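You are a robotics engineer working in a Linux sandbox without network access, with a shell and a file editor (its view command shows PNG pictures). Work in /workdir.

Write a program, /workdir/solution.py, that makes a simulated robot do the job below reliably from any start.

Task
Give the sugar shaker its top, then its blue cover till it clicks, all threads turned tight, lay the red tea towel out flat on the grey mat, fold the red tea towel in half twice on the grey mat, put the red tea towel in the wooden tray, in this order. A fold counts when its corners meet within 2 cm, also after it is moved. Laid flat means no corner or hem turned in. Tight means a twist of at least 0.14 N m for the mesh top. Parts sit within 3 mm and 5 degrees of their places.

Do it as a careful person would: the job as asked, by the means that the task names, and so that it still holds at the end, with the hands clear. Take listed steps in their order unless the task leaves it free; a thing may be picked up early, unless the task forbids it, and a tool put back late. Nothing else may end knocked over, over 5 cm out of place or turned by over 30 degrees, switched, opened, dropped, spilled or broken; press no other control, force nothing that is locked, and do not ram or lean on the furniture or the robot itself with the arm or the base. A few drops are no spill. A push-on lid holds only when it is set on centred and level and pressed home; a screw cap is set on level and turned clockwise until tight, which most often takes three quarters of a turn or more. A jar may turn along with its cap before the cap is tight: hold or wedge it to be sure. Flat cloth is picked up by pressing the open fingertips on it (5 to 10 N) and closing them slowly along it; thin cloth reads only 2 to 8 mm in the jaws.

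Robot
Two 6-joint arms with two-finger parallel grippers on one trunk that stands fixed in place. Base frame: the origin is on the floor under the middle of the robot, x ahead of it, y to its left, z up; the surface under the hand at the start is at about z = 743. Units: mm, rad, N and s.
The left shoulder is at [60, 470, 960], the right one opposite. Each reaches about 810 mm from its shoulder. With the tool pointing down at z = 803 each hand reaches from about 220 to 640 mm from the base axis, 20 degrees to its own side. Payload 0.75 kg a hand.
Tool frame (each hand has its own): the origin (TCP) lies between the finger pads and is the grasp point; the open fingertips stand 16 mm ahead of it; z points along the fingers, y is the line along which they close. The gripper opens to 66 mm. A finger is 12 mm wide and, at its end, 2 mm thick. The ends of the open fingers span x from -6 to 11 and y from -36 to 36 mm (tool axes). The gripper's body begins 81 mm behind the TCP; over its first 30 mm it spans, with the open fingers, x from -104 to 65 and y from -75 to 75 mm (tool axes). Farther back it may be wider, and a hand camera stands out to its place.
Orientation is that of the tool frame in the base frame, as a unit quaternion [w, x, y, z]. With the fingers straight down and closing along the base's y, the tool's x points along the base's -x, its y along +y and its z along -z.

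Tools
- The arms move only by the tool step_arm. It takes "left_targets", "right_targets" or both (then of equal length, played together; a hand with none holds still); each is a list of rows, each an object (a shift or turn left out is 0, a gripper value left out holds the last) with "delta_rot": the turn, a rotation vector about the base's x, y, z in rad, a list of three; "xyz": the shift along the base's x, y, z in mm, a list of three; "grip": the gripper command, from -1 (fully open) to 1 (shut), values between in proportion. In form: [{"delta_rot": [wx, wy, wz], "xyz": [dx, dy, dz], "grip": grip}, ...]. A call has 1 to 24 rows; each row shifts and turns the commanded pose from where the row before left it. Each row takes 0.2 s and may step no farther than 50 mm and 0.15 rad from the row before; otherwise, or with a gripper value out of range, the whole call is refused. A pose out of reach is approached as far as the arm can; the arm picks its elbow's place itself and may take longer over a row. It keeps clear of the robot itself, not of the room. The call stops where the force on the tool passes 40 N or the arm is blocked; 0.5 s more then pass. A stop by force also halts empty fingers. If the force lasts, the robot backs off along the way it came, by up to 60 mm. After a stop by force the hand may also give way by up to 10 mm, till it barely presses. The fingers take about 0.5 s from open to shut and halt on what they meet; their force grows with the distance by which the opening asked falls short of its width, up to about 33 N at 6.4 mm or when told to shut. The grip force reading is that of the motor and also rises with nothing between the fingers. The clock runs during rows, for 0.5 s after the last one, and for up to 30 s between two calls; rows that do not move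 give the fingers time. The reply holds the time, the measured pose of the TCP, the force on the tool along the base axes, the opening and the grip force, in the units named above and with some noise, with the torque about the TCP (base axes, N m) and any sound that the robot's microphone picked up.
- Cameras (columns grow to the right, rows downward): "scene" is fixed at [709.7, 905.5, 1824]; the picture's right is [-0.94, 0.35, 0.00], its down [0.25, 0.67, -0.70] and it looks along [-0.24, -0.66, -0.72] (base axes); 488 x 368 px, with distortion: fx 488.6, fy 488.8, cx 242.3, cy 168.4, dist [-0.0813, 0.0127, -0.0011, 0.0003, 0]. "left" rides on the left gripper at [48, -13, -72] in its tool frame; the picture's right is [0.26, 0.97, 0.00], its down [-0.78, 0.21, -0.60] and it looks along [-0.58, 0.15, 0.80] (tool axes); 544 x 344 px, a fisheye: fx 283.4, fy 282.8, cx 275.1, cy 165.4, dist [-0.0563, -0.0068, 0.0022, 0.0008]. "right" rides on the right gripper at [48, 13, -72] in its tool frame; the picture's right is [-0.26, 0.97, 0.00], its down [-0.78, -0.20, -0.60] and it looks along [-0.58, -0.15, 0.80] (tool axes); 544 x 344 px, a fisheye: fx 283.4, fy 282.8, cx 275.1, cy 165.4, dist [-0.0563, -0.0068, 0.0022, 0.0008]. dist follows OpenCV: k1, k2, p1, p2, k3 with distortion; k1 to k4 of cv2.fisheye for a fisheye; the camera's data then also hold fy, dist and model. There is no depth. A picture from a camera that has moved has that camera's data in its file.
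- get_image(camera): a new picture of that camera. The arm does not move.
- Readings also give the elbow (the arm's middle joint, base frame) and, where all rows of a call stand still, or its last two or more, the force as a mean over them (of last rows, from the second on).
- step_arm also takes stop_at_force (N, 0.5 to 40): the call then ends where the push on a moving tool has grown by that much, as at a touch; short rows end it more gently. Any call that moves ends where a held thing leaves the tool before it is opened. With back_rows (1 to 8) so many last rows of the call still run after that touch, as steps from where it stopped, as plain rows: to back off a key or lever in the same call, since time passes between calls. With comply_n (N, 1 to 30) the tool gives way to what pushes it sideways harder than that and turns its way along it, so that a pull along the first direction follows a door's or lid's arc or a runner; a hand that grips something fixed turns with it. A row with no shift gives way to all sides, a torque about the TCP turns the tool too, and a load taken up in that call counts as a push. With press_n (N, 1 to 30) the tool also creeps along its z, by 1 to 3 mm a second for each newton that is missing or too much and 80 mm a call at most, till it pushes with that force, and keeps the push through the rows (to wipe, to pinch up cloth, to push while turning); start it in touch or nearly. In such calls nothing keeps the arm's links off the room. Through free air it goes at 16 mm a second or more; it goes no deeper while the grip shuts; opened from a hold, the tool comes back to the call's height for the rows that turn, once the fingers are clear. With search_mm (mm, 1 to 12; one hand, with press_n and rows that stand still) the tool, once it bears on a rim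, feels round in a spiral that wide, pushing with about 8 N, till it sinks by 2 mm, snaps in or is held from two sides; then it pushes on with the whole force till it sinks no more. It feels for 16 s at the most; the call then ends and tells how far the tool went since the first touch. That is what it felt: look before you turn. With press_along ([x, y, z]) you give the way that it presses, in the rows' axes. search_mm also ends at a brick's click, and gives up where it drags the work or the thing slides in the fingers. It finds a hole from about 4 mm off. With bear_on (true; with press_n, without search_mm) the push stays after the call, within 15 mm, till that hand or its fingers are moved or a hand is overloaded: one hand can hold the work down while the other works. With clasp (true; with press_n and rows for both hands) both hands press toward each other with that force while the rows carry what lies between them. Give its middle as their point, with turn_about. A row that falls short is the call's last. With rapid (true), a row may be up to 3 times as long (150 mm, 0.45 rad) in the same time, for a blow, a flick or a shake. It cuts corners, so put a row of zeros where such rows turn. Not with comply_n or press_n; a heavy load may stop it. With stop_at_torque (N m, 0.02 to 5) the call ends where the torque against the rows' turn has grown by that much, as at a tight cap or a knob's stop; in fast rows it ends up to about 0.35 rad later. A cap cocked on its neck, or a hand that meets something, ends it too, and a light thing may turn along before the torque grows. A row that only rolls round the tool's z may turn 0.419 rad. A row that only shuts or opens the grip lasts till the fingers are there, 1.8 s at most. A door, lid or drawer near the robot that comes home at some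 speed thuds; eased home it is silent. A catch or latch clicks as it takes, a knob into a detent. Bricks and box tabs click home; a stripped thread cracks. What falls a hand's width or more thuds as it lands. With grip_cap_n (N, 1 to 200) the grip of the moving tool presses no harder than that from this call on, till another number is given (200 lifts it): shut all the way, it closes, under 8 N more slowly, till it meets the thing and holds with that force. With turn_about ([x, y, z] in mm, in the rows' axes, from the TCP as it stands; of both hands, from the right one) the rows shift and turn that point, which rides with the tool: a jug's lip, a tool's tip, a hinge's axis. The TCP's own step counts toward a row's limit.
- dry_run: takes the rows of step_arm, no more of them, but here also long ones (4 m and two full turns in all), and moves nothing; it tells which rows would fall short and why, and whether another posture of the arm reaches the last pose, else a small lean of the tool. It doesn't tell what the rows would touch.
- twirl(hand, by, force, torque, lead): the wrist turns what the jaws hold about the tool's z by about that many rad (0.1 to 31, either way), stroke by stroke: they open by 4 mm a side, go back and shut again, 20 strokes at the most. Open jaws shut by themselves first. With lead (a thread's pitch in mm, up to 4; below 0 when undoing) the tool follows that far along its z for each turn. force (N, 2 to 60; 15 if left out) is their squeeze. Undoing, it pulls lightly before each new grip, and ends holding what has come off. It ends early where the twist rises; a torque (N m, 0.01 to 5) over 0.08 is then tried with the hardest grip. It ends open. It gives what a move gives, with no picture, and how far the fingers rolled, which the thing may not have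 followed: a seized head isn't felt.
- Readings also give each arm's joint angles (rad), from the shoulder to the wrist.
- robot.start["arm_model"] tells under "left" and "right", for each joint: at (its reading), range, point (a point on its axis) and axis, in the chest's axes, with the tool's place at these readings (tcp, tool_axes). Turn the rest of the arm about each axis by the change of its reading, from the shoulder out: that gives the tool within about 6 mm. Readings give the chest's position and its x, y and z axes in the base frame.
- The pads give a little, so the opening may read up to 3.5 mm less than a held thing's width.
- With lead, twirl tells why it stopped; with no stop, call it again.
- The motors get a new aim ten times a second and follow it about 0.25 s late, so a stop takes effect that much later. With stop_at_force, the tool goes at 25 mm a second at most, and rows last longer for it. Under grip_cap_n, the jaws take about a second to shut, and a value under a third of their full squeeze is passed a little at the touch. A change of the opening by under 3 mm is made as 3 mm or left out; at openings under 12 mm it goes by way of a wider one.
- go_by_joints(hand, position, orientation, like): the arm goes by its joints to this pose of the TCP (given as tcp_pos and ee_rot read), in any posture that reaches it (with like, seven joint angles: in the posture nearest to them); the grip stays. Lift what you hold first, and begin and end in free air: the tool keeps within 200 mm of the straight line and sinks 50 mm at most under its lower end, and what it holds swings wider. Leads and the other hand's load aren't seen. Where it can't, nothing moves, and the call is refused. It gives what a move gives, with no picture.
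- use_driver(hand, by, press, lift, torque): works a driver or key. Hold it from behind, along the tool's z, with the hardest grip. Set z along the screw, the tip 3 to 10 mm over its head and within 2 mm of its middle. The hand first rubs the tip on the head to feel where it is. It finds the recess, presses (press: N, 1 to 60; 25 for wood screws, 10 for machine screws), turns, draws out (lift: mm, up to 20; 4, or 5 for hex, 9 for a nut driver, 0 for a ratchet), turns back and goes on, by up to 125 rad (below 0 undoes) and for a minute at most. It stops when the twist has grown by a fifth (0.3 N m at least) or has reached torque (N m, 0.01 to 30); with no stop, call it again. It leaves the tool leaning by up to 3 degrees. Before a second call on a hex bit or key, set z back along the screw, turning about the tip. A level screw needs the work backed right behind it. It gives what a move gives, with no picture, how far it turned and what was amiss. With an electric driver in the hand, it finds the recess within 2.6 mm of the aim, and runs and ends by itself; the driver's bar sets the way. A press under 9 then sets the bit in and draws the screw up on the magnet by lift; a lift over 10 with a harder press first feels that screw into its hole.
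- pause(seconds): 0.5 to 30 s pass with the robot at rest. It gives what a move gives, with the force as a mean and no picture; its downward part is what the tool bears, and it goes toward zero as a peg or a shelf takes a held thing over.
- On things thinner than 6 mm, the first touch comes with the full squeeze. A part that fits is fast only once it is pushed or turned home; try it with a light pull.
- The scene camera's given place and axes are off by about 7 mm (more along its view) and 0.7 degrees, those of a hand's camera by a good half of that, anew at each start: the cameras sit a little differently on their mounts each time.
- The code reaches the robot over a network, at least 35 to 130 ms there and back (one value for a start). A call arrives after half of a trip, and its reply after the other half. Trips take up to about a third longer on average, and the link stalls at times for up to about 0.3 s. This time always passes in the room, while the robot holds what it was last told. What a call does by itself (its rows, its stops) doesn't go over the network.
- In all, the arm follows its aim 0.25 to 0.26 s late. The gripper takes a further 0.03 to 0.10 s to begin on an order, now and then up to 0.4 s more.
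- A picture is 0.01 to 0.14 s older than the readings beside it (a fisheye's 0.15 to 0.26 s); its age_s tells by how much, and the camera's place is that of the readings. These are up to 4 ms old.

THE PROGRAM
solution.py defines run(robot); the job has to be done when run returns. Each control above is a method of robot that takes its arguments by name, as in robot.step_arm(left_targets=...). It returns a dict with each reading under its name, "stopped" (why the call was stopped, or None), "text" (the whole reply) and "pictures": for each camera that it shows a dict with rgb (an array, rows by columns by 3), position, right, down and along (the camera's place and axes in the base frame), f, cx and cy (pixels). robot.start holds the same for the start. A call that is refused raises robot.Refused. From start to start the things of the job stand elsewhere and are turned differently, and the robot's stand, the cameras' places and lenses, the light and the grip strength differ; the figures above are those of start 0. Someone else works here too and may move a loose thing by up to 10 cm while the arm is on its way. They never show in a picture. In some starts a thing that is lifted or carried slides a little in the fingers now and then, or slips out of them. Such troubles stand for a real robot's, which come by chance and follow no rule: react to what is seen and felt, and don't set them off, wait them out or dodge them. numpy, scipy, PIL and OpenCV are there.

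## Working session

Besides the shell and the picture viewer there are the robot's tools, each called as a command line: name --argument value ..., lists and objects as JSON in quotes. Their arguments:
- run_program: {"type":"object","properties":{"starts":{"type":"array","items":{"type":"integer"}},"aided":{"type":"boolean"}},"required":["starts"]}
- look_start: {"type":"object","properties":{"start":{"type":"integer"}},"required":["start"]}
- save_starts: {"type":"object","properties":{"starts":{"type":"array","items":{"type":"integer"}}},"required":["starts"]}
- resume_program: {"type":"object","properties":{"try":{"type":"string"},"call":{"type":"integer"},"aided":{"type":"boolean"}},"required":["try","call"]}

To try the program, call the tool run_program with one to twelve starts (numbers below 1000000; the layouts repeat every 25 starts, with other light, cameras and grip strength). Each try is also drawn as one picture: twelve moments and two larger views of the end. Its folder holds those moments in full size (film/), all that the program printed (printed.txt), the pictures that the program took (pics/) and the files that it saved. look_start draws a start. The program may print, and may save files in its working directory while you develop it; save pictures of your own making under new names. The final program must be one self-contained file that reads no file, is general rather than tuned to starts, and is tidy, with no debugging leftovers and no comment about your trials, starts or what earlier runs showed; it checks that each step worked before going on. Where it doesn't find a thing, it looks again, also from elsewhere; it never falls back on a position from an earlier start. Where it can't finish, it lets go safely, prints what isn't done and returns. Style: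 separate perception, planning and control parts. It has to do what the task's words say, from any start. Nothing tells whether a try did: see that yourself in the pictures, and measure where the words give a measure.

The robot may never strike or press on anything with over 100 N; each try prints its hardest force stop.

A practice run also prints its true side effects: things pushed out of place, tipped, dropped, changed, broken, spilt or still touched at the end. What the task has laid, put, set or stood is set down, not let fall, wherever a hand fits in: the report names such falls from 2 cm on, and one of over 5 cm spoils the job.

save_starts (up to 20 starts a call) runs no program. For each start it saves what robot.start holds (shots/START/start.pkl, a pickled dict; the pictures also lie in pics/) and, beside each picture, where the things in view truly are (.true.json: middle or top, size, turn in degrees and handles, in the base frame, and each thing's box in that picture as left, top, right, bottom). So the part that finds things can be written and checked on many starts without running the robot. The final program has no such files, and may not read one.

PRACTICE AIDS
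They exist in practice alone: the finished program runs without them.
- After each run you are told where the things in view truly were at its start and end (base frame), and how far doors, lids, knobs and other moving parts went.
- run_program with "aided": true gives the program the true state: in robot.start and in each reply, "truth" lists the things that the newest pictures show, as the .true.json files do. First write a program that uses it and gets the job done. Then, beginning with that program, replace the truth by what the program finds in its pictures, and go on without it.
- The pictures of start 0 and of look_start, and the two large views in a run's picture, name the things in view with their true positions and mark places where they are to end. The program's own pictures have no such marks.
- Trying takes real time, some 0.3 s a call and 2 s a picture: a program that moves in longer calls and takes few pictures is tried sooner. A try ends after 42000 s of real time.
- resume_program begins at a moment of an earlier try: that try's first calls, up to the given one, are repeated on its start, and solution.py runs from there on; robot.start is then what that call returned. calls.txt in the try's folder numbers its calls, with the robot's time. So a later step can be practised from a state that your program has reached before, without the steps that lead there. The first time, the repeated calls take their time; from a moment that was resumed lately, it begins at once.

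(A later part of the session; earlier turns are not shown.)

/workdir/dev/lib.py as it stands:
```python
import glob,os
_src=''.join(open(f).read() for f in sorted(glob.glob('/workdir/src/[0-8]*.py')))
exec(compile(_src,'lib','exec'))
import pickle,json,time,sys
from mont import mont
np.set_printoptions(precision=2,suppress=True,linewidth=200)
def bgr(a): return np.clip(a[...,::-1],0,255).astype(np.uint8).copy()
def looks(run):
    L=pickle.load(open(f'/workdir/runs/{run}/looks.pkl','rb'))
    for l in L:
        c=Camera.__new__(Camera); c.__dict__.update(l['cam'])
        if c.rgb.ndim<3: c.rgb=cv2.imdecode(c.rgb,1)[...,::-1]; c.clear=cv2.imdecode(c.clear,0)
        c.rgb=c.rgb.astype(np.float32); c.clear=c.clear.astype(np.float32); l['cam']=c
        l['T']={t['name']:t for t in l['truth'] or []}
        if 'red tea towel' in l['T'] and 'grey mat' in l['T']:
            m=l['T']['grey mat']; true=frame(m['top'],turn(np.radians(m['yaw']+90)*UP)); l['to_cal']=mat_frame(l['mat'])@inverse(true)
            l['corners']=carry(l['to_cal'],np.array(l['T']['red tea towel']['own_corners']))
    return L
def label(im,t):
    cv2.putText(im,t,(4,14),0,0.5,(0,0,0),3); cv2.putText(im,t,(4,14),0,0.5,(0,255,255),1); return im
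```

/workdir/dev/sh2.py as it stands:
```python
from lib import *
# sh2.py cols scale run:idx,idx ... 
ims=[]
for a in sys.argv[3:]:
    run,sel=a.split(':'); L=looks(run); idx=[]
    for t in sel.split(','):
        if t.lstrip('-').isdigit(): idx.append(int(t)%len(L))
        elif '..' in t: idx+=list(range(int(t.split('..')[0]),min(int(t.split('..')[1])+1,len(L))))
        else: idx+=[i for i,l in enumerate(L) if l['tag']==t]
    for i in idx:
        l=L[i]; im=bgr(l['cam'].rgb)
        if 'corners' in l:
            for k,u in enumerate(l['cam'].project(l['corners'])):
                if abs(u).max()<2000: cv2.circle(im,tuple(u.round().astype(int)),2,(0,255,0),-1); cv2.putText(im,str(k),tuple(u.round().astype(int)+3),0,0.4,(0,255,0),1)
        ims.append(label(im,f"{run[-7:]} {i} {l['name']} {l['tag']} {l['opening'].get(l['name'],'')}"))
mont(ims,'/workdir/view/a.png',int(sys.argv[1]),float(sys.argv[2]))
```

View /workdir/view/a.png

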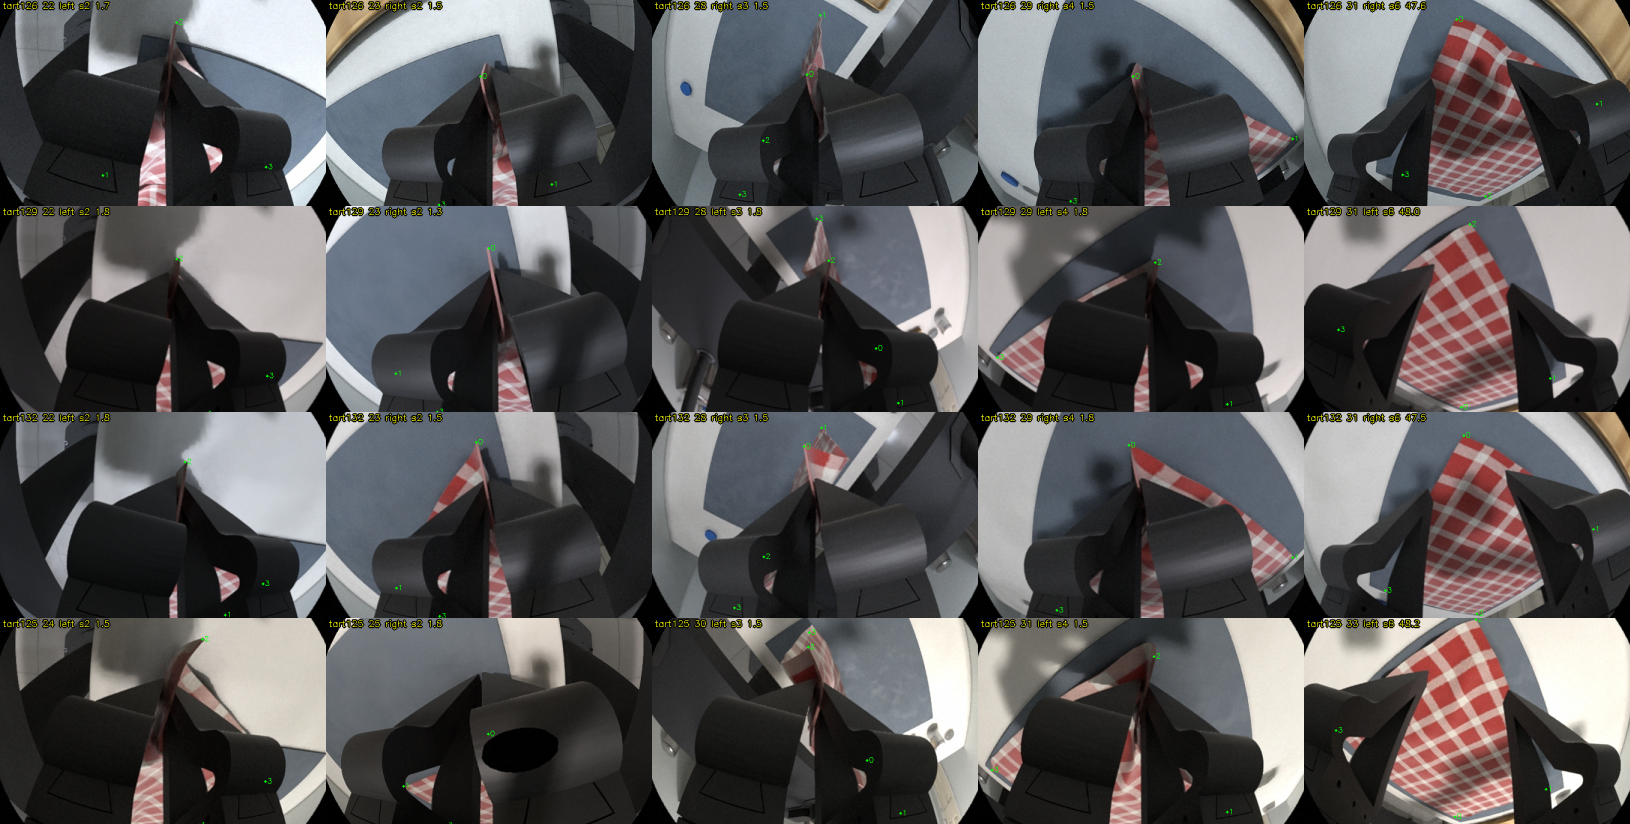

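```bash
cd /workdir; for f in runs/0{40,41,57,60,61}_start*/log.txt; do n=$(grep -c '< flaps' $f); if [ $n -gt 2 ]; then echo -n "${f:5:12}: "; grep -E '< flaps|catch_lowest_corner span|lay_by_hem|Setback|gave up' $f | grep -v 'note(' | sed -E "s/.*flaps \{'left': ([0-9.]+), 'right': ([0-9.]+)\}/(\1,\2)/; s/.*span ([0-9]+) l:.* (c[0-3])@.* r:.* (c[0-3])@.*/\2\3/; s/.*lay_by_hem.*/L/; s/.*(Setback|gave up).*/!!/" | tr '\n' ' '; echo; fi; done; cd dev; python3 sh2.py 4 0.75 061_start128:take_upper_flap
```

```text
040_start1/l: c2c0 c2c0 [87 138s] >> < flaps {'left': ([450, 5], 2), 'right': ([489, 129], 8)} {'left': 0.29, 'right': 0.32} [91 143s] >> < flaps {'left': ([454, 0], 1), 'right': ([491, 128], 4)} {'left': 0.34, 'right': 0.21} c2c0 [119 194s] >> < flaps {'left': ([434, 8], 2), 'right': ([496, 134], 6)} {'left': 0.4, 'right': 0.19} [123 199s] >> < flaps {'left': ([441, 5], 2), 'right': ([498, 136], 5)} {'left': 0.51, 'right': 0.15} 
040_start7/l: c2c0 c2c0 [97 149s] >> < flaps {} {'left': 0.0, 'right': 0.0} [101 154s] >> < flaps {'left': ([494, -106], 3), 'right': ([479, 87], 3)} {'left': 0.06, 'right': 0.37} c2c0 [129 204s] >> < flaps {} {'left': 0.0, 'right': 0.0} [133 209s] >> < flaps {'left': ([455, -130], 1)} {'left': 0.35, 'right': 0.0} c2c0 [161 259s] >> < flaps {'right': ([444, 120], 90)} {'left': 0.0, 'right': 0.0} [165 264s] >> < flaps {'left': ([500, -95], 2), 'right': ([474, 100], 5)} {'left': 0.04, 'right': 0.37} c2c0 [196 324s] >> < flaps {} {'left': 0.0, 'right': 0.0} [200 329s] >> < flaps {'left': ([482, -122], 6), 'right': ([449, 63], 3)} {'left': 0.03, 'right': 0.52} L L 
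041_start0/l: c2c0 c2c0 (0.48,0.07) (0.44,0.08) !! c1c3 c1c3 (0.03,0.41) (0.03,0.41) 
041_start1/l: c2c0 c2c0 (0.0,0.19) (0.53,0.25) c2c0 (0.0,0.11) (0.49,0.31) c2c0 (0.0,0.08) (0.0,0.08) c2c0 (0.49,0.1) (0.46,0.03) !! 
041_start13/: c2c0 c2c0 (0.29,0.08) (0.32,0.05) !! c0c2 c0c2 (0.44,0.09) (0.42,0.13) L L 
041_start4/l: c2c0 c2c0 (0.34,0.02) (0.37,0.03) !! c1c3 c1c3 (0.12,0.26) (0.05,0.39) 
041_start5/l: c2c0 c2c0 (0.23,0.24) (0.32,0.25) c2c0 (0.24,0.42) (0.32,0.31) c2c0 (0.36,0.33) (0.42,0.18) !! 
041_start8/l: c2c0 c2c0 (0.35,0.0) (0.35,0.07) !! c0c2 c0c2 (0.31,0.0) (0.29,0.06) !! c2c3 
057_start13/: c2c0 c2c0 (0.41,0.05) (0.51,0.04) !! !! c0c2 c0c2 (0.31,0.04) (0.39,0.05) 
057_start2/l: c2c0 c2c0 (0.46,0.01) (0.43,0.02) !! c3c1 c3c1 (0.04,0.39) 
057_start21/: c2c0 c2c0 (0.0,0.26) (0.03,0.4) !! c1c3 c1c3 (0.0,0.24) (0.47,0.04) 
057_start24/: c2c0 c2c0 (0.37,0.15) (0.47,0.21) !! c0c2 c0c2 (0.29,0.0) (0.18,0.0) 
060_start100: c2c0 c2c0 (0.0,0.45) (0.0,0.48) L L L !! c3c1 c3c1 (0.0,0.13) (0.21,0.03) c3c1 (0.0,0.0) (0.34,0.0) L L 
060_start104: c2c0 c2c0 (0.0,0.17) (0.0,0.24) L L L L !! c2c0 !! c2c1 c2c0 (0.61,0.0) (0.27,0.0) L 
060_start106: c2c0 !! c0c3 c1c3 (0.0,0.0) (0.0,0.17) c1c3 (0.39,0.0) (0.41,0.08) L 
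060_start110: c2c0 c2c0 (0.44,0.02) (0.46,0.03) L L L L !! c3c1 c3c1 (0.07,0.08) (0.02,0.18) L L !! c2c0 c2c0 (0.47,0.0) (0.5,0.0) L !! !! 
060_start113: !! c2c0 c2c0 (0.0,0.53) (0.06,0.38) L L L L !! c3c1 c3c1 (0.0,0.0) (0.04,0.34) 
060_start123: c2c0 c2c0 (0.0,0.0) (0.0,0.42) c2c0 (0.33,0.0) (0.35,0.0) L 
061_start128: c2c0 c2c0 (0.02,0.0) (0.03,0.54) c2c0 (0.41,0.0) (0.29,0.44) c2c0 (0.34,0.0) (0.19,0.39) c2c0 (0.41,0.0) (0.4,0.0) L L L 
```

View /workdir/view/a.png

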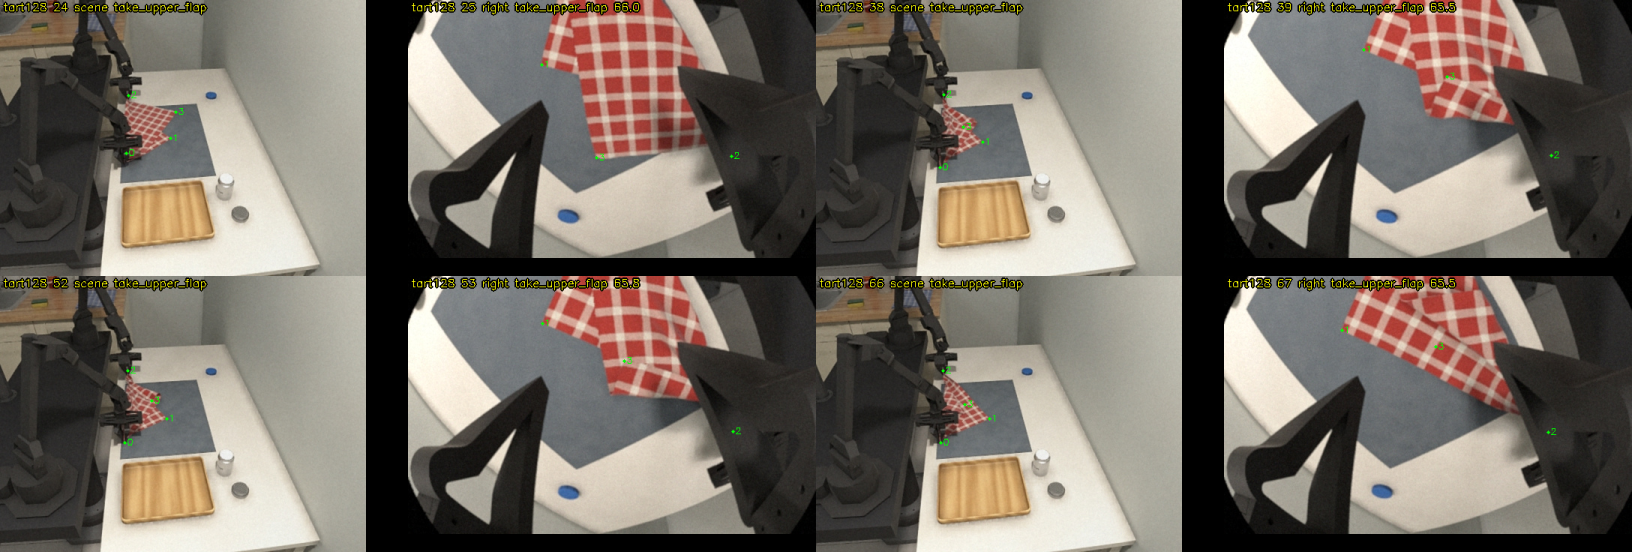

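```bash
cd /workdir/dev; head -20 k14.py | cut -c1-200
```

```text
from k4 import *
lib.slide_fingers=lambda *a,**k:None
Rig.roll=lambda *a,**k:None
Rig.settle=lambda s,g,**k:s.move(g)
lib.survey=lambda rig,place,*st:(rise(rig,['right'],860.),[rig.move({h:overlooking(rig,h,carry(place,[*p,0]),230.) for h,p in s.items()}) for s in st],types.SimpleNamespace(corners=lambda:0))[2]
lib.look_down=lambda rig,t,h,*a:rig.move({k:overlooking(rig,k,v,h) for k,v in t.items()})
lib.ClothMap=lambda *a:types.SimpleNamespace(corner=lambda p,i:Corner(p[:2],i,0))
_mv=Rig.move
def clear_move(self,goals,**k):
    n=len(next(iter(goals.values()))) if isinstance(next(iter(goals.values())),list) else 1
    worst=(999,); lean=0
    for i in range(n):
        g={h:(v[i] if isinstance(v,list) else v) for h,v in goals.items()}; p0={h:arms[h].pose for h in g}
        for s in np.linspace(0.2,1,5):
            _mv(self,{h:blend(p0[h],g[h],s) for h in g})
            (a,ra),(b,rb)=arms['left'].balls(),arms['right'].balls(); d=length(a[:,None]-b)-ra[:,None]-rb
            worst=min(worst,(round(d.min()),np.unravel_index(d.argmin(),d.shape),arms['right'].tip.round().tolist()))
        if sys._getframe(2).f_code.co_name in SHOW: print('    ',sys._getframe(2).f_code.co_name,[(h[0],arms[h].tip.round().tolist(),round(float(np.arccos(-arms[h].pose[2,2])),2)) for h in g])
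    if worst[0]<10: print('  close',sys._getframe(1).f_code.co_name,worst)
    return {'stopped':None}
```

```bash
cd /workdir && ls && wc -l src/*.py && cat dev/build.sh && cat src/00_head.py src/10_camera.py
```

```text
dev
pics
runs
shots
solution.py
src
start0
view
   160 src/00_head.py
   298 src/10_camera.py
   172 src/20_cloth_vision.py
   135 src/30_part_vision.py
   241 src/50_control.py
   108 src/60_setup.py
   387 src/65_shaker.py
    82 src/68_cloth.py
   359 src/70_spread.py
   187 src/74_fold.py
    21 src/90_run.py
  2150 total
#!/bin/bash
cd /workdir
if [ -z "$1" ]; then cat src/*.py > solution.py; else cat src/[0-8]*.py dev/harness.py $(for n in "$@"; do echo dev/$n.py; done) > solution.py; fi
python3 dev/names.py && date
"""Assemble the sugar shaker, then spread, fold and put away the red tea towel."""
import collections
import contextlib
import copy
import itertools

import cv2
import numpy as np
from scipy.optimize import least_squares
from scipy.spatial.transform import Rotation

HANDS = ("left", "right")
SIDE = {"left": 1.0, "right": -1.0}
AHEAD, LEFT, UP = np.eye(3)

# Sizes of the things and heights of the surfaces, in mm.
TABLE_Z = 740.0
MAT_Z = 743.0
MAT_SIZE = np.array([350.0, 480.0])
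TABLE_AREA = (220.0, 860.0, -720.0, 700.0)
TOWEL_SIZE = np.array([280.0, 410.0])
TRAY_SIZE = np.array([280.0, 220.0])
TRAY_FLOOR_Z = 745.0
TRAY_RIM_Z = 765.0

# The hand, in the tool's frame: the point between the fingertips, one finger from its inner face outward,
# and balls (centre and radius) that enclose the whole.
TIP = np.array([3.0, 0.0, 15.0])
FINGER_HULL = np.array([[-3, -1, 15], [10, -1, 15], [10, 3, 15], [-3, 3, 15], [-10, -1, -60], [22, -1, -55],
                        [24, 14, -25], [28, 26, -45], [30, 29, -70], [-10, -1, -80]], float)
HAND_BALLS = np.array([[0, 25, -5, 28], [0, -25, -5, 28], [0, 35, -45, 38], [0, -35, -45, 38], [0, 45, -95, 48],
                       [0, -45, -95, 48], [-75, 0, -105, 52], [50, 0, -85, 42], [0, 0, -150, 60]], float)


class Failure(Exception):
    """A step could not be finished."""


# ======================================================================================
# Geometry
# ======================================================================================

def turn(vector):
    return cv2.Rodrigues(np.asarray(vector, float))[0]


def turn_vector(matrix):
    return Rotation.from_matrix(matrix).as_rotvec()


def unit(vector):
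    vector = np.asarray(vector, float)
    return vector / np.maximum(np.linalg.norm(vector, axis=-1, keepdims=True), 1e-9)


def length(vector):
    return np.linalg.norm(vector, axis=-1)


def heading(vector):
    return float(np.arctan2(vector[1], vector[0]))


def level_direction(angle):
    return np.array([np.cos(angle), np.sin(angle), 0.0])


def wrap(angle):
    return (angle + np.pi) % (2 * np.pi) - np.pi


def at_height(point, z):
    return np.array([point[0], point[1], z], float)


def frame(position, axes=np.eye(3)):
    pose = np.eye(4)
    pose[:3, :3] = axes
    pose[:3, 3] = position
    return pose


def inverse(pose):
    return frame(-pose[:3, :3].T @ pose[:3, 3], pose[:3, :3].T)


def carry(pose, points):
    return np.asarray(points, float) @ pose[:3, :3].T + pose[:3, 3]


def shifted(pose, shift):
    return frame(pose[:3, 3] + shift, pose[:3, :3])


def blend(start, end, share):
    axes = turn(share * turn_vector(end[:3, :3] @ start[:3, :3].T)) @ start[:3, :3]
    return frame(start[:3, 3] + share * (end[:3, 3] - start[:3, 3]), axes)


def pose_gap(start, end):
    """Distance and angle between two poses."""
    return length(end[:3, 3] - start[:3, 3]), length(turn_vector(end[:3, :3] @ start[:3, :3].T))


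def tool_pose(position, azimuth, lean=0.0, roll=0.0):
    """The fingers point down, lean toward the azimuth and close across it."""
    axes = turn(azimuth * UP) @ turn([0, -lean, 0]) @ np.diag([-1.0, 1.0, -1.0]) @ turn(roll * UP)
    return frame(position, axes)


def tip_pose(tip, axes):
    """The pose with these axes that puts the fingertips at a point."""
    return frame(np.asarray(tip, float) - axes[:3, :3] @ TIP, axes[:3, :3])


def other(hand):
    return HANDS[1 - HANDS.index(hand)]


class Chain:
    """Kinematics of one arm."""

    JOINTS = [0, 1, 3, 4, 5, 6]
    STRAIGHTEST_ELBOW = 0.45

    def __init__(self, model, chest):
        self.home = np.array(model["at"])[self.JOINTS]
        self.points = np.array(model["point"])[self.JOINTS] + chest
        self.axes = unit(np.array(model["axis"])[self.JOINTS])
        self.limits = np.array(model["range"])[self.JOINTS].T
        self.limits[0, 2] = self.STRAIGHTEST_ELBOW
        tool_axes = Rotation.from_matrix(np.array(model["tool_axes"]).T).as_matrix()
        self.tool = frame(np.array(model["tcp"]) + chest, tool_axes)
        self.shoulder = self.points[1]

    def links(self, joints):
        """The tool's pose and, for each joint, its axis and a point on it."""
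        pose, axes, points = np.eye(4), [], []
        for axis, point, angle in zip(self.axes, self.points, joints - self.home):
            axes.append(pose[:3, :3] @ axis)
            points.append(carry(pose, point))
            rotation = turn(axis * angle)
            pose = pose @ frame(point - rotation @ point, rotation)
        return pose @ self.tool, np.array(axes), np.array(points)

    def pose(self, joints):
        return self.links(joints)[0]

    def solve(self, goal, joints):
        """Joint angles near the given ones that reach the goal, and the miss in mm."""
        for _ in range(40):
            pose, axes, points = self.links(joints)
            error = np.r_[goal[:3, 3] - pose[:3, 3], 200 * turn_vector(goal[:3, :3] @ pose[:3, :3].T)]
            if length(error) < 0.05:
                break
            jacobian = np.hstack([np.cross(axes, pose[:3, 3] - points), 200 * axes])
            step = np.linalg.solve(jacobian @ jacobian.T + 25 * np.eye(6), jacobian @ error)
            joints = np.clip(joints + step * min(1.0, 0.4 / np.abs(step).max()), *self.limits)
        return joints, length(error)


# ======================================================================================
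# Perception: cameras and pictures
# ======================================================================================

class Camera:
    """One picture together with the lens and the place it was taken from."""

    def __init__(self, picture):
        self.rgb = np.asarray(picture["rgb"], np.float32)
        axes = np.array([picture["right"], picture["down"], picture["along"]]).T
        self.pose = frame(picture["position"], Rotation.from_matrix(axes).as_matrix())
        self.focal = np.array([picture["f"], picture.get("fy", picture["f"])])
        self.centre = np.array([picture["cx"], picture["cy"]])
        self.dist = np.array(picture.get("dist", np.zeros(5)), float)
        self.fisheye = picture.get("model") == "fisheye"
        self.clear = np.ones(self.rgb.shape[:2], np.float32)

    @property
    def position(self):
        return self.pose[:3, 3]

    def placed(self, pose):
        camera = copy.copy(self)
        camera.pose = pose
        return camera

    def _fisheye_gain(self, angle):
        square, k = np.minimum(angle * angle, 2.6), self.dist
        return 1 + square * (k[0] + square * (k[1] + square * (k[2] + square * k[3])))

    def _radial_terms(self, xy):
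        x, y, k = xy[..., 0], xy[..., 1], self.dist
        square = np.minimum(x * x + y * y, 2.0)
        gain = 1 + square * (k[0] + square * (k[1] + square * k[4]))
        skew = np.stack([2 * k[2] * x * y + k[3] * (square + 2 * x * x),
                         k[2] * (square + 2 * y * y) + 2 * k[3] * x * y], -1)
        return gain[..., None], skew

    def project(self, points):
        local = (np.asarray(points, float) - self.position) @ self.pose[:3, :3]
        if self.fisheye:
            radius = np.hypot(local[..., 0], local[..., 1]) + 1e-9
            angle = np.arctan2(radius, local[..., 2])
            xy = local[..., :2] * (angle * self._fisheye_gain(angle) / radius)[..., None]
        else:
            xy = local[..., :2] / np.maximum(local[..., 2:], 1.0)
            gain, skew = self._radial_terms(xy)
            xy = xy * gain + skew
        return xy * self.focal + self.centre

    def rays(self, pixels):
        bent = (np.asarray(pixels, float) - self.centre) / self.focal
        if self.fisheye:
            radius = angle = length(bent) + 1e-9
            for _ in range(6):
                angle = radius / self._fisheye_gain(angle)
            local = np.concatenate([bent * (np.sin(angle) / radius)[..., None], np.cos(angle)[..., None]], -1)
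        else:
            xy = bent
            for _ in range(6):
                gain, skew = self._radial_terms(xy)
                xy = (bent - skew) / gain
            local = unit(np.concatenate([xy, np.ones_like(xy[..., :1])], -1))
        return local @ self.pose[:3, :3].T

    def on_plane(self, pixels, z):
        rays = self.rays(pixels)
        return self.position + rays * ((z - self.position[2]) / np.minimum(rays[..., 2], -1e-3))[..., None]

    def sees(self, pixels):
        """Whether these pixels lie in the picture and are not hidden by the robot."""
        return sample(self.clear, pixels) > 0.99

    def mask(self, points):
        """Marks what the hull of these points hides."""
        pixels = np.clip(self.project(points), -3000, 3000).astype(np.int32)
        self.clear = cv2.fillPoly(self.clear.copy(), [cv2.convexHull(pixels)], 0.0)

    def mask_fingers(self, tool, opening):
        """Marks the lens's dark rim and the fingers of the tool that carries this camera."""
        self.clear = cv2.circle(np.zeros_like(self.clear), tuple(self.centre.astype(int).tolist()),
                                int(0.95 * self.focal[0]), 1.0, -1)
        edges = np.vstack([np.linspace(a, b, 5) for a, b in itertools.combinations(FINGER_HULL, 2)])
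        for side in (1, -1):
            self.mask(carry(tool, (edges + [0, opening / 2, 0]) * [1, side, 1]))

    def mask_balls(self, centres, radii):
        for centre, radius in zip(centres, radii):
            sight = unit(centre - self.position)
            if sight @ self.pose[:3, 2] > 0.2:
                across = radius * unit(np.cross(sight, [0.01, 0.02, 1.0]))
                self.mask([centre + turn(sight * angle) @ across for angle in np.arange(0, 6.2, 0.52)])


def disc(radius):
    return cv2.getStructuringElement(cv2.MORPH_ELLIPSE, (2 * int(radius) + 1,) * 2)


def sample(image, pixels):
    """Interpolated values of an image at pixels of any array shape; 0 outside of it."""
    pixels = np.asarray(pixels, np.float32)
    flat = np.clip(pixels.reshape(-1, 2), -9, 9999)
    padded = np.vstack([flat, np.zeros((-len(flat) % 512 or (0 if len(flat) else 512), 2), np.float32)])
    values = cv2.remap(image, padded.reshape(-1, 512, 2), None, cv2.INTER_LINEAR)
    return values.reshape(len(padded), -1)[:len(flat)].reshape(pixels.shape[:-1] + image.shape[2:])


class Grid:
    """A level raster over the table: rows run along x, columns along y."""

    def __init__(self, area, step):
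        self.origin, self.step = np.array([area[0], area[2]]), step
        self.xy = np.stack(np.meshgrid(np.arange(area[0], area[1], step), np.arange(area[2], area[3], step),
                                       indexing="ij"), -1)

    def cell(self, points):
        """Column and row of points."""
        return ((np.asarray(points)[..., :2] - self.origin) / self.step)[..., ::-1]

    def place(self, cells):
        return np.asarray(cells, float)[..., ::-1] * self.step + self.origin

    def view(self, camera, z):
        """The picture as seen from above on the plane at height z, and where it is valid."""
        pixels = camera.project(np.dstack([self.xy, np.full(self.xy.shape[:2], z)]))
        return sample(camera.rgb, pixels), camera.sees(pixels)


def table_white(camera):
    """The colour in which this picture shows the bare table."""
    colours, valid = Grid(TABLE_AREA, 8.0).view(camera, TABLE_Z)
    colours = colours[valid]
    if len(colours) < 20:
        return np.full(3, 200.0)
    level = colours.min(1)
    return np.maximum(np.median(colours[level >= np.percentile(level, 80)], axis=0), 30.0)


def peak_offsets(scores):
    """For each row, the interpolated index of its highest score, and that score."""
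    rows = np.arange(len(scores))
    best = np.clip(scores.argmax(1), 1, scores.shape[1] - 2)
    before, peak, after = scores[rows, best - 1], scores[rows, best], scores[rows, best + 1]
    return best + np.clip(0.5 * (before - after) / np.minimum(before - 2 * peak + after, -1e-6), -0.5, 0.5), peak


def picture_normals(camera, points, tangents, outward):
    """Pixels of outline points and the outline's outward normals in the picture."""
    pixels = camera.project(points)
    along = camera.project(points + tangents) - pixels
    normals = unit(np.stack([-along[:, 1], along[:, 0]], 1))
    return pixels, normals * np.sign(np.sum((camera.project(points + outward) - pixels) * normals, 1))[:, None]


# ======================================================================================
# Perception: the mat, and calibration on its edges
# ======================================================================================

def best_rectangle(grid, inside, outside, size, rim, angles):
    """The rectangle that best covers one score map and is rimmed by another: x, y, angle, score."""
    reach = int((np.hypot(*size) / 2 + rim) / grid.step) + 1
    local = np.mgrid[-reach:reach + 1, -reach:reach + 1].transpose(1, 2, 0) * grid.step
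    best = (0.0, 0.0, 0.0, -np.inf)
    for angle in angles:
        beyond = (np.abs(local @ turn(angle * UP)[:2, :2]) - size / 2).max(2)
        score = 0.0
        for values, kernel in ((inside, beyond < 0), (outside, (beyond > 0) & (beyond < rim))):
            score = score + cv2.filter2D(values.astype(np.float32), -1, (kernel / kernel.sum()).astype(np.float32),
                                         borderType=cv2.BORDER_CONSTANT) / 2
        cell = np.unravel_index(score.argmax(), score.shape)
        if score[cell] > best[3]:
            best = (*grid.xy[cell], angle, score[cell])
    return best


def find_mat(cameras):
    """Rough x, y and angle of the mat, or None."""
    grid = Grid(TABLE_AREA, 5.0)
    grey_blue, bright = np.zeros((2,) + grid.xy.shape[:2])
    for camera in cameras:
        colours, valid = grid.view(camera, MAT_Z)
        colours = colours / table_white(camera)
        level = colours.mean(2)
        grey_blue += valid & (level > 0.22) & (level < 0.72) & (colours[..., 2] > 1.04 * colours[..., 0])
        bright += valid & (level > 0.72) & (colours[..., 2] > 0.85 * colours[..., 0])
    contrast = np.clip(grey_blue - bright, -1, 1)
    *mat, score = best_rectangle(grid, contrast, -contrast, MAT_SIZE, 20.0, np.radians(np.arange(-30, 31, 3)))
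    return np.array(mat) if score > 0.4 else None


def mat_frame(mat):
    return frame(at_height(mat, MAT_Z), turn(mat[2] * UP))


def mat_edges(camera, mat, reach):
    """Points on the mat's edge in its own frame, where the picture shows them, and the normals there."""
    points, outward = [], []
    for axis, sign in itertools.product((0, 1), (-1, 1)):
        for place in np.arange(8 - MAT_SIZE[1 - axis] / 2, MAT_SIZE[1 - axis] / 2 - 7, 12.0):
            outward.append(sign * np.eye(3)[axis])
            points.append(outward[-1] * MAT_SIZE[axis] / 2 + place * np.eye(3)[1 - axis])
    points, outward, pose = np.array(points), np.array(outward), mat_frame(mat)
    side_shows = np.sum((carry(inverse(pose), camera.position) - points) * outward, 1) > 0
    points[side_shows, 2] = TABLE_Z - MAT_Z
    outward = outward @ pose[:3, :3].T
    pixels, normals = picture_normals(camera, carry(pose, points), np.cross(outward, UP), outward)
    steps = np.arange(-reach - 4, reach + 4.1, 0.5)
    probes = pixels[:, None] + normals[:, None] * steps[:, None]
    colours = sample(cv2.GaussianBlur(camera.rgb, (0, 0), 0.7), probes) + 1.0
    grey, blueness, seen = colours.mean(2), colours[..., 2] / colours[..., 0], camera.sees(probes)
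    inner, outer = np.s_[:, :-16], np.s_[:, 16:]
    likely = (seen[inner] & seen[outer] & (grey[inner] > 0.25 * grey[outer]) & (grey[outer] > 1.25 * grey[inner])
              & (blueness[inner] > 1.04 * blueness[outer]) & (blueness[outer] > 0.7 * blueness[inner]))
    index, rise = peak_offsets(np.where(likely, grey[:, 9:-7] - grey[:, 7:-9], 0.0))
    found = rise > 6
    pixels = pixels + normals * (0.5 * index - reach)[:, None]
    return points[found], pixels[found], normals[found]


def finger_edges(camera, hand, reach):
    """The same for the outline of the open fingertips; the camera is placed in the tool's frame."""
    points, tangents, outward = [], [], []
    for side, near in ((SIDE[hand], 0.0), (-SIDE[hand], 0.8)):
        for end, along, out in (([-0.5, 32.5, 14], [3, 0, 0], [0, -1, 0]),
                                ([-2.4, 33 + near, 12], [-0.8, 0, -4], [0, -1, 0]),
                                ([9.5 + near, 33.5, 13], [0.65, 1.35, -3], [1, 0, 0])):
            for count in (0.7, 1.7, 2.7):
                points.append((np.array(end) + count * np.array(along)) * [1, side, 1])
                tangents.append(unit(along) * [1, side, 1])
                outward.append(np.array(out) * [1, side, 1])
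    points = np.array(points)
    pixels, normals = picture_normals(camera, points, np.array(tangents), np.array(outward))
    steps = np.arange(-reach - 1, reach + 1.1, 0.5)
    grey = sample(cv2.GaussianBlur(camera.rgb.mean(2), (0, 0), 0.7), pixels[:, None] + normals[:, None] * steps[:, None])
    index, rise = peak_offsets((grey[:, 4:] - grey[:, :-4]) * (grey[:, :-4] < 1.2 * grey.min() + 40))
    found = rise > 10
    return points[found], (pixels + normals * (0.5 * index - reach)[:, None])[found], normals[found]


class Calibration:
    """Offsets of the joint readings, errors of the camera mounts, and the place of the mat."""

    JOINT_SPREAD = np.array([0.02, 0.02, 0.02, 0.04, 0.03, 0.06])
    HAND_SPREAD = np.array([4.0, 4.0, 4.0, 0.006, 0.006, 0.006])
    SCENE_SPREAD = np.array([8.0, 8.0, 12.0, 0.012, 0.012, 0.012])
    MAT_SPREAD = np.array([30.0, 30.0, 0.1])

    def __init__(self, chains, seats):
        self.chains, self.seats = chains, seats
        self.offsets = {hand: np.zeros(6) for hand in HANDS}
        self.mounts = {name: np.zeros(6) for name in HANDS + ("scene",)}
        self.mat = None

    def correction(self, hand, joints):
        """Takes poses that the readings give at these joint angles to the true ones."""
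        chain = self.chains[hand]
        return chain.pose(joints + self.offsets[hand]) @ inverse(chain.pose(joints))

    def mount(self, name):
        return frame(self.mounts[name][:3], turn(self.mounts[name][3:]))

    def seat(self, hand):
        """The true pose of a hand's camera in its tool frame."""
        return self.seats[hand] @ self.mount(hand)

    def corrected(self, name, camera, joints):
        pose = camera.pose @ self.mount(name)
        return camera.placed(pose if name == "scene" else self.correction(name, joints) @ pose)

    def fit(self, shots):
        """Adjusts everything to (name, camera, joints) shots; gives each one's count of agreeing mat points."""
        blocks = [self.offsets[hand] for hand in HANDS] + list(self.mounts.values()) + [self.mat]
        spread = np.concatenate([self.JOINT_SPREAD] * 2 + [self.HAND_SPREAD] * 2 + [self.SCENE_SPREAD, self.MAT_SPREAD])
        expected = np.r_[np.zeros(30), self.mat]
        scaled = (np.concatenate(blocks) - expected) / spread
        by_hand = [(name, camera) for name, camera, _ in shots if name in HANDS]

        def misses(values):
            for block, part in zip(blocks, np.split(expected + values * spread, np.arange(6, 31, 6))):
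                block[:] = part
            to_mat = inverse(mat_frame(self.mat))
            cameras = [self.corrected(*shot) for shot in shots]
            cameras = [camera.placed(to_mat @ camera.pose) for camera in cameras]
            cameras += [camera.placed(self.seat(hand)) for hand, camera in by_hand]
            return [np.sum((camera.project(points) - pixels) * normals, 1)
                    for camera, (points, pixels, normals) in zip(cameras, edges)]

        for reach in (30, 14, 8, 4, 3):
            edges = [mat_edges(self.corrected(*shot), self.mat, reach) for shot in shots]
            if reach < 30:
                edges += [finger_edges(camera.placed(self.seat(hand)), hand, reach) for hand, camera in by_hand]
            scale = max(reach / 8, 0.4)
            scaled = least_squares(lambda values: np.r_[np.concatenate(misses(values)) / scale, values], scaled,
                                   loss="soft_l1" if reach > 5 else "cauchy", max_nfev=6).x
            agreeing = [int(np.sum(np.abs(miss) < 1.0)) for miss in misses(scaled)]
        return agreeing[:len(shots)]
```

```bash
cd /workdir && cat src/50_control.py
```

```text
# ======================================================================================
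# Control
# ======================================================================================

OPEN, SHUT = -1.0, 1.0
FULL_OPENING = 66.0
ROW_TIME = 0.2
PRESS_LEAD = 10.0


def grip_for(opening):
    return float(np.clip(1 - 2 * opening / FULL_OPENING, OPEN, SHUT))


def read_pose(reply, hand):
    w, x, y, z = reply[hand + "_ee_rot"]
    return frame(reply[hand + "_tcp_pos"], Rotation.from_quat([x, y, z, w]).as_matrix())


class Arm:
    """One arm: its true pose, and commands that make up for its joints' friction and sag."""

    def __init__(self, hand, calibration):
        self.hand, self.calibration, self.chain = hand, calibration, calibration.chains[hand]
        self.lead = np.zeros(6)
        self.joints = None
        self.hold = None

    def read(self, reply):
        self.joints = np.array(reply[self.hand + "_joint angles"])[Chain.JOINTS]
        self.reading = read_pose(reply, self.hand)
        self.opening = reply[self.hand + "_grip_width"]
        self.force = np.array(reply[self.hand + "_wrist_force"])
        self.moment = np.array(reply[self.hand + "_moment"])

    @property
    def pose(self):
        return self.calibration.correction(self.hand, self.joints) @ self.reading

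    @property
    def position(self):
        return self.pose[:3, 3]

    @property
    def tip(self):
        return carry(self.pose, TIP)

    def balls(self):
        """Centres and radii of balls that together enclose the arm."""
        joints = self.chain.links(self.joints + self.calibration.offsets[self.hand])[2]
        links = np.vstack([np.linspace(joints[1], joints[2], 7), np.linspace(joints[2], joints[4], 7)])
        return (np.vstack([links, carry(self.pose, HAND_BALLS[:, :3])]),
                np.r_[np.full(7, 65.0), np.full(7, 50.0), HAND_BALLS[:, 3]])

    def bearing(self, point):
        """The direction from this arm's shoulder to a point."""
        return heading(np.asarray(point)[:2] - self.chain.shoulder[:2])

    def distance(self, point):
        return length(np.asarray(point)[:2] - self.chain.shoulder[:2])

    def joints_for(self, goal):
        """Joint angles for a pose in the usual posture, and the miss in mm."""
        waist = self.chain.home[0] + self.chain.axes[0, 2] * wrap(self.bearing(goal[:3, 3])
                                                                  - self.bearing(self.chain.points[4]))
        return self.chain.solve(goal, np.array([waist, 0.4, 1.5, 0.0, 1.1, 0.0]))

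    def reaches(self, goal):
        joints, miss = self.joints_for(goal)
        return miss < 0.5 and joints[1] < 1.14 and joints[2] > 0.6 and abs(joints[5]) < 2.9

    def leaned(self, tip, axes):
        """The pose with the fingertips at a point, leaned outward from these axes as far as the reach asks."""
        hinge = np.cross(level_direction(self.bearing(tip)), UP)
        for lean in np.arange(0.0, 1.7, 0.05):
            pose = tip_pose(tip, turn(hinge * lean) @ axes[:3, :3])
            if self.reaches(pose):
                return pose
        raise Failure(f"a place is out of the {self.hand} arm's reach")

    def friction_and_sag(self, joints):
        radius = self.distance(self.chain.links(joints)[2][4])
        return (np.array([0.0025, 0.008 + 2.3e-5 * radius, 0.007, 0.0015, 0.003, 0.002]),
                np.array([0.0, 0.004 - 3.7e-5 * radius, -0.005, 0.0, 0.0, 0.0]))

    def rebase(self, push):
        """Notes that the robot has set its commanded pose this far beyond the measured one."""
        command = self.chain.solve(shifted(self.chain.pose(self.joints), push), self.joints)[0]
        self.lead = command - self.joints - self.friction_and_sag(self.joints)[1]

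    def rows(self, poses):
        """The shifts and turns, one for each pose, that take the tool through these true poses."""
        offsets = self.calibration.offsets[self.hand]
        joints, lead = self.joints, self.lead
        aim = self.chain.pose(joints + lead + self.friction_and_sag(joints)[1])
        steps = []
        for pose in poses:
            wanted = self.chain.solve(pose, joints + offsets)[0] - offsets
            friction, sag = self.friction_and_sag(wanted)
            lead = np.clip(lead + (wanted - joints) * np.maximum(friction / 0.002, 1.0), -friction, friction)
            command = self.chain.pose(wanted + lead + sag)
            steps.append(np.r_[command[:3, 3] - aim[:3, 3], turn_vector(command[:3, :3] @ aim[:3, :3].T)])
            joints, aim = wanted, command
        self.plan = (self.joints, joints, lead)
        return np.array(steps)

    def review(self):
        """Updates the joints' lead after the planned rows have run."""
        before, wanted, lead = self.plan
        friction = self.friction_and_sag(wanted)[0]
        moved = self.joints - before
        sliding = (np.abs(moved) > 0.004) & (moved * lead > 0)
        self.lead = np.where(sliding, np.sign(lead) * friction,
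                             np.clip(lead + wanted - self.joints, -friction, friction))


class Rig:
    """Both arms and the cameras, in true base coordinates."""

    def __init__(self, robot):
        self.robot, start = robot, robot.start
        chest = np.array(start["chest position"])
        chains = {hand: Chain(start["arm_model"][hand], chest) for hand in HANDS}
        seats = {hand: inverse(read_pose(start, hand)) @ Camera(start["pictures"][hand]).pose for hand in HANDS}
        self.calibration = Calibration(chains, seats)
        self.arms = {hand: Arm(hand, self.calibration) for hand in HANDS}
        self.steady = True
        self.clicked = False
        self.note(start)

    def call(self, control, **arguments):
        try:
            return getattr(self.robot, control)(**arguments)
        except self.robot.Refused as refusal:
            raise Failure(f"the robot refused a call: {refusal}") from refusal

    def note(self, reply):
        self.clicked |= any(line.startswith("heard") and ("snap" in line or "click" in line)
                            for line in reply.get("text", "").splitlines())
        for arm in self.arms.values():
            arm.read(reply)
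        return reply

    def pause(self, seconds=0.5):
        self.steady = True
        return self.note(self.call("pause", seconds=seconds))

    def shot(self, name):
        """An uncorrected picture with the joint angles that go with it."""
        if not self.steady:
            self.pause()
        camera = Camera(self.call("get_image", camera=name)["pictures"][name])
        if name == "scene":
            return name, camera, None
        camera.mask_fingers(camera.pose @ inverse(self.calibration.seat(name)), self.arms[name].opening)
        return name, camera, self.arms[name].joints

    def look(self, name, hide_arms=True):
        camera = self.calibration.corrected(*self.shot(name))
        for hand in HANDS:
            if hide_arms and hand != name:
                camera.mask_balls(*self.arms[hand].balls())
        return camera

    def send(self, rows, **options):
        """Plays rows (lists of dicts by hand) in as many calls as needed; ends at a stop."""
        count = len(next(iter(rows.values())))
        self.steady = False
        for first in range(0, count, 24):
            targets = {hand + "_targets": part[first:first + 24] for hand, part in rows.items()}
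            reply = self.note(self.call("step_arm", **targets, **options))
            if reply["stopped"]:
                break
        for arm in (self.arms[hand] for hand in rows):
            if reply["stopped"]:
                arm.rebase(np.zeros(3))
            elif "press_n" in options:
                arm.rebase(PRESS_LEAD * unit(options.get("press_along", arm.reading[:3, 2])))
        return reply

    def move(self, goals, speed=200.0, grip=None, rest=0, **options):
        """Moves hands in straight lines to a pose each, or through equally long lists of poses."""
        routes = {hand: [self.arms[hand].pose] + (goal if isinstance(goal, list) else [goal])
                  for hand, goal in goals.items()}
        poses = {hand: [] for hand in routes}
        for leg in range(1, len(next(iter(routes.values())))):
            gaps = np.array([pose_gap(route[leg - 1], route[leg]) for route in routes.values()]).max(0)
            count = max(1, int(np.ceil(max(gaps[0] / (speed * ROW_TIME), gaps[1] / min(0.13, speed / 600)) - 0.1)))
            for hand, route in routes.items():
                poses[hand] += [blend(route[leg - 1], route[leg], (k + 1) / count) for k in range(count)]
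        steps = {hand: self.arms[hand].rows(part) for hand, part in poses.items()}
        sizes = np.max([np.maximum(length(part[:, :3]) / 49.0, length(part[:, 3:]) / 0.147)
                        for part in steps.values()], axis=0)
        rows = {hand: [] for hand in steps}
        for hand, part in steps.items():
            for step, pieces in zip(part, np.maximum(np.ceil(sizes), 1).astype(int)):
                rows[hand] += [{"xyz": (step[:3] / pieces).tolist(), "delta_rot": (step[3:] / pieces).tolist()}] * pieces
            rows[hand] += [{"xyz": [0.0, 0.0, 0.0]}] * rest
            if grip is not None:
                rows[hand] = [dict(row, grip=grip) for row in rows[hand]]
        reply = self.send(rows, **options)
        for hand in routes:
            if not reply["stopped"] and "press_n" not in options:
                self.arms[hand].review()
        self.steady = rest >= 2 and not reply["stopped"]
        return reply

    def settle(self, goals, tolerance=1.5, speed=200.0, grip=None):
        """Moves hands to poses and corrects what is left of the way; gives the largest miss in mm."""
        for attempt in range(4):
            self.move(goals, speed=speed if attempt == 0 else 50.0, grip=grip, rest=2)
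            gaps = {hand: pose_gap(self.arms[hand].pose, goal[-1] if isinstance(goal, list) else goal)
                    for hand, goal in goals.items()}
            misses = {hand: max(gap[0], 100 * gap[1]) for hand, gap in gaps.items()}
            goals = {hand: goal[-1] if isinstance(goal, list) else goal
                     for hand, goal in goals.items() if misses[hand] > tolerance}
            if not goals:
                break
        return max(misses.values())

    def roll(self, hand, angle, step=0.4, **options):
        """Turns a tool about its own axis; positive is clockwise as the hand sees it."""
        count = max(1, int(np.ceil(abs(angle) / step)))
        row = {"delta_rot": (self.arms[hand].reading[:3, 2] * angle / count).tolist()}
        return self.send({hand: [row] * count}, **options)

    def untangle(self, hand, pose):
        """Takes an arm in free air to a pose by its joints, which restores the usual posture."""
        arm = self.arms[hand]
        x, y, z, w = Rotation.from_matrix(pose[:3, :3]).as_quat()
        like = np.insert(arm.joints_for(pose)[0], 2, 0.0)
        self.note(self.call("go_by_joints", hand=hand, position=pose[:3, 3].tolist(), orientation=[w, x, y, z],
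                            like=like.tolist()))
        self.steady = False
        arm.rebase(np.zeros(3))

    def hold_still(self, hands, grips, **options):
        """Rows without a shift, one for each grip value (None keeps the grip)."""
        rows = [{"xyz": [0.0, 0.0, 0.0]} if grip is None else {"grip": grip} for grip in grips]
        return self.send({hand: rows for hand in hands}, **options)
```

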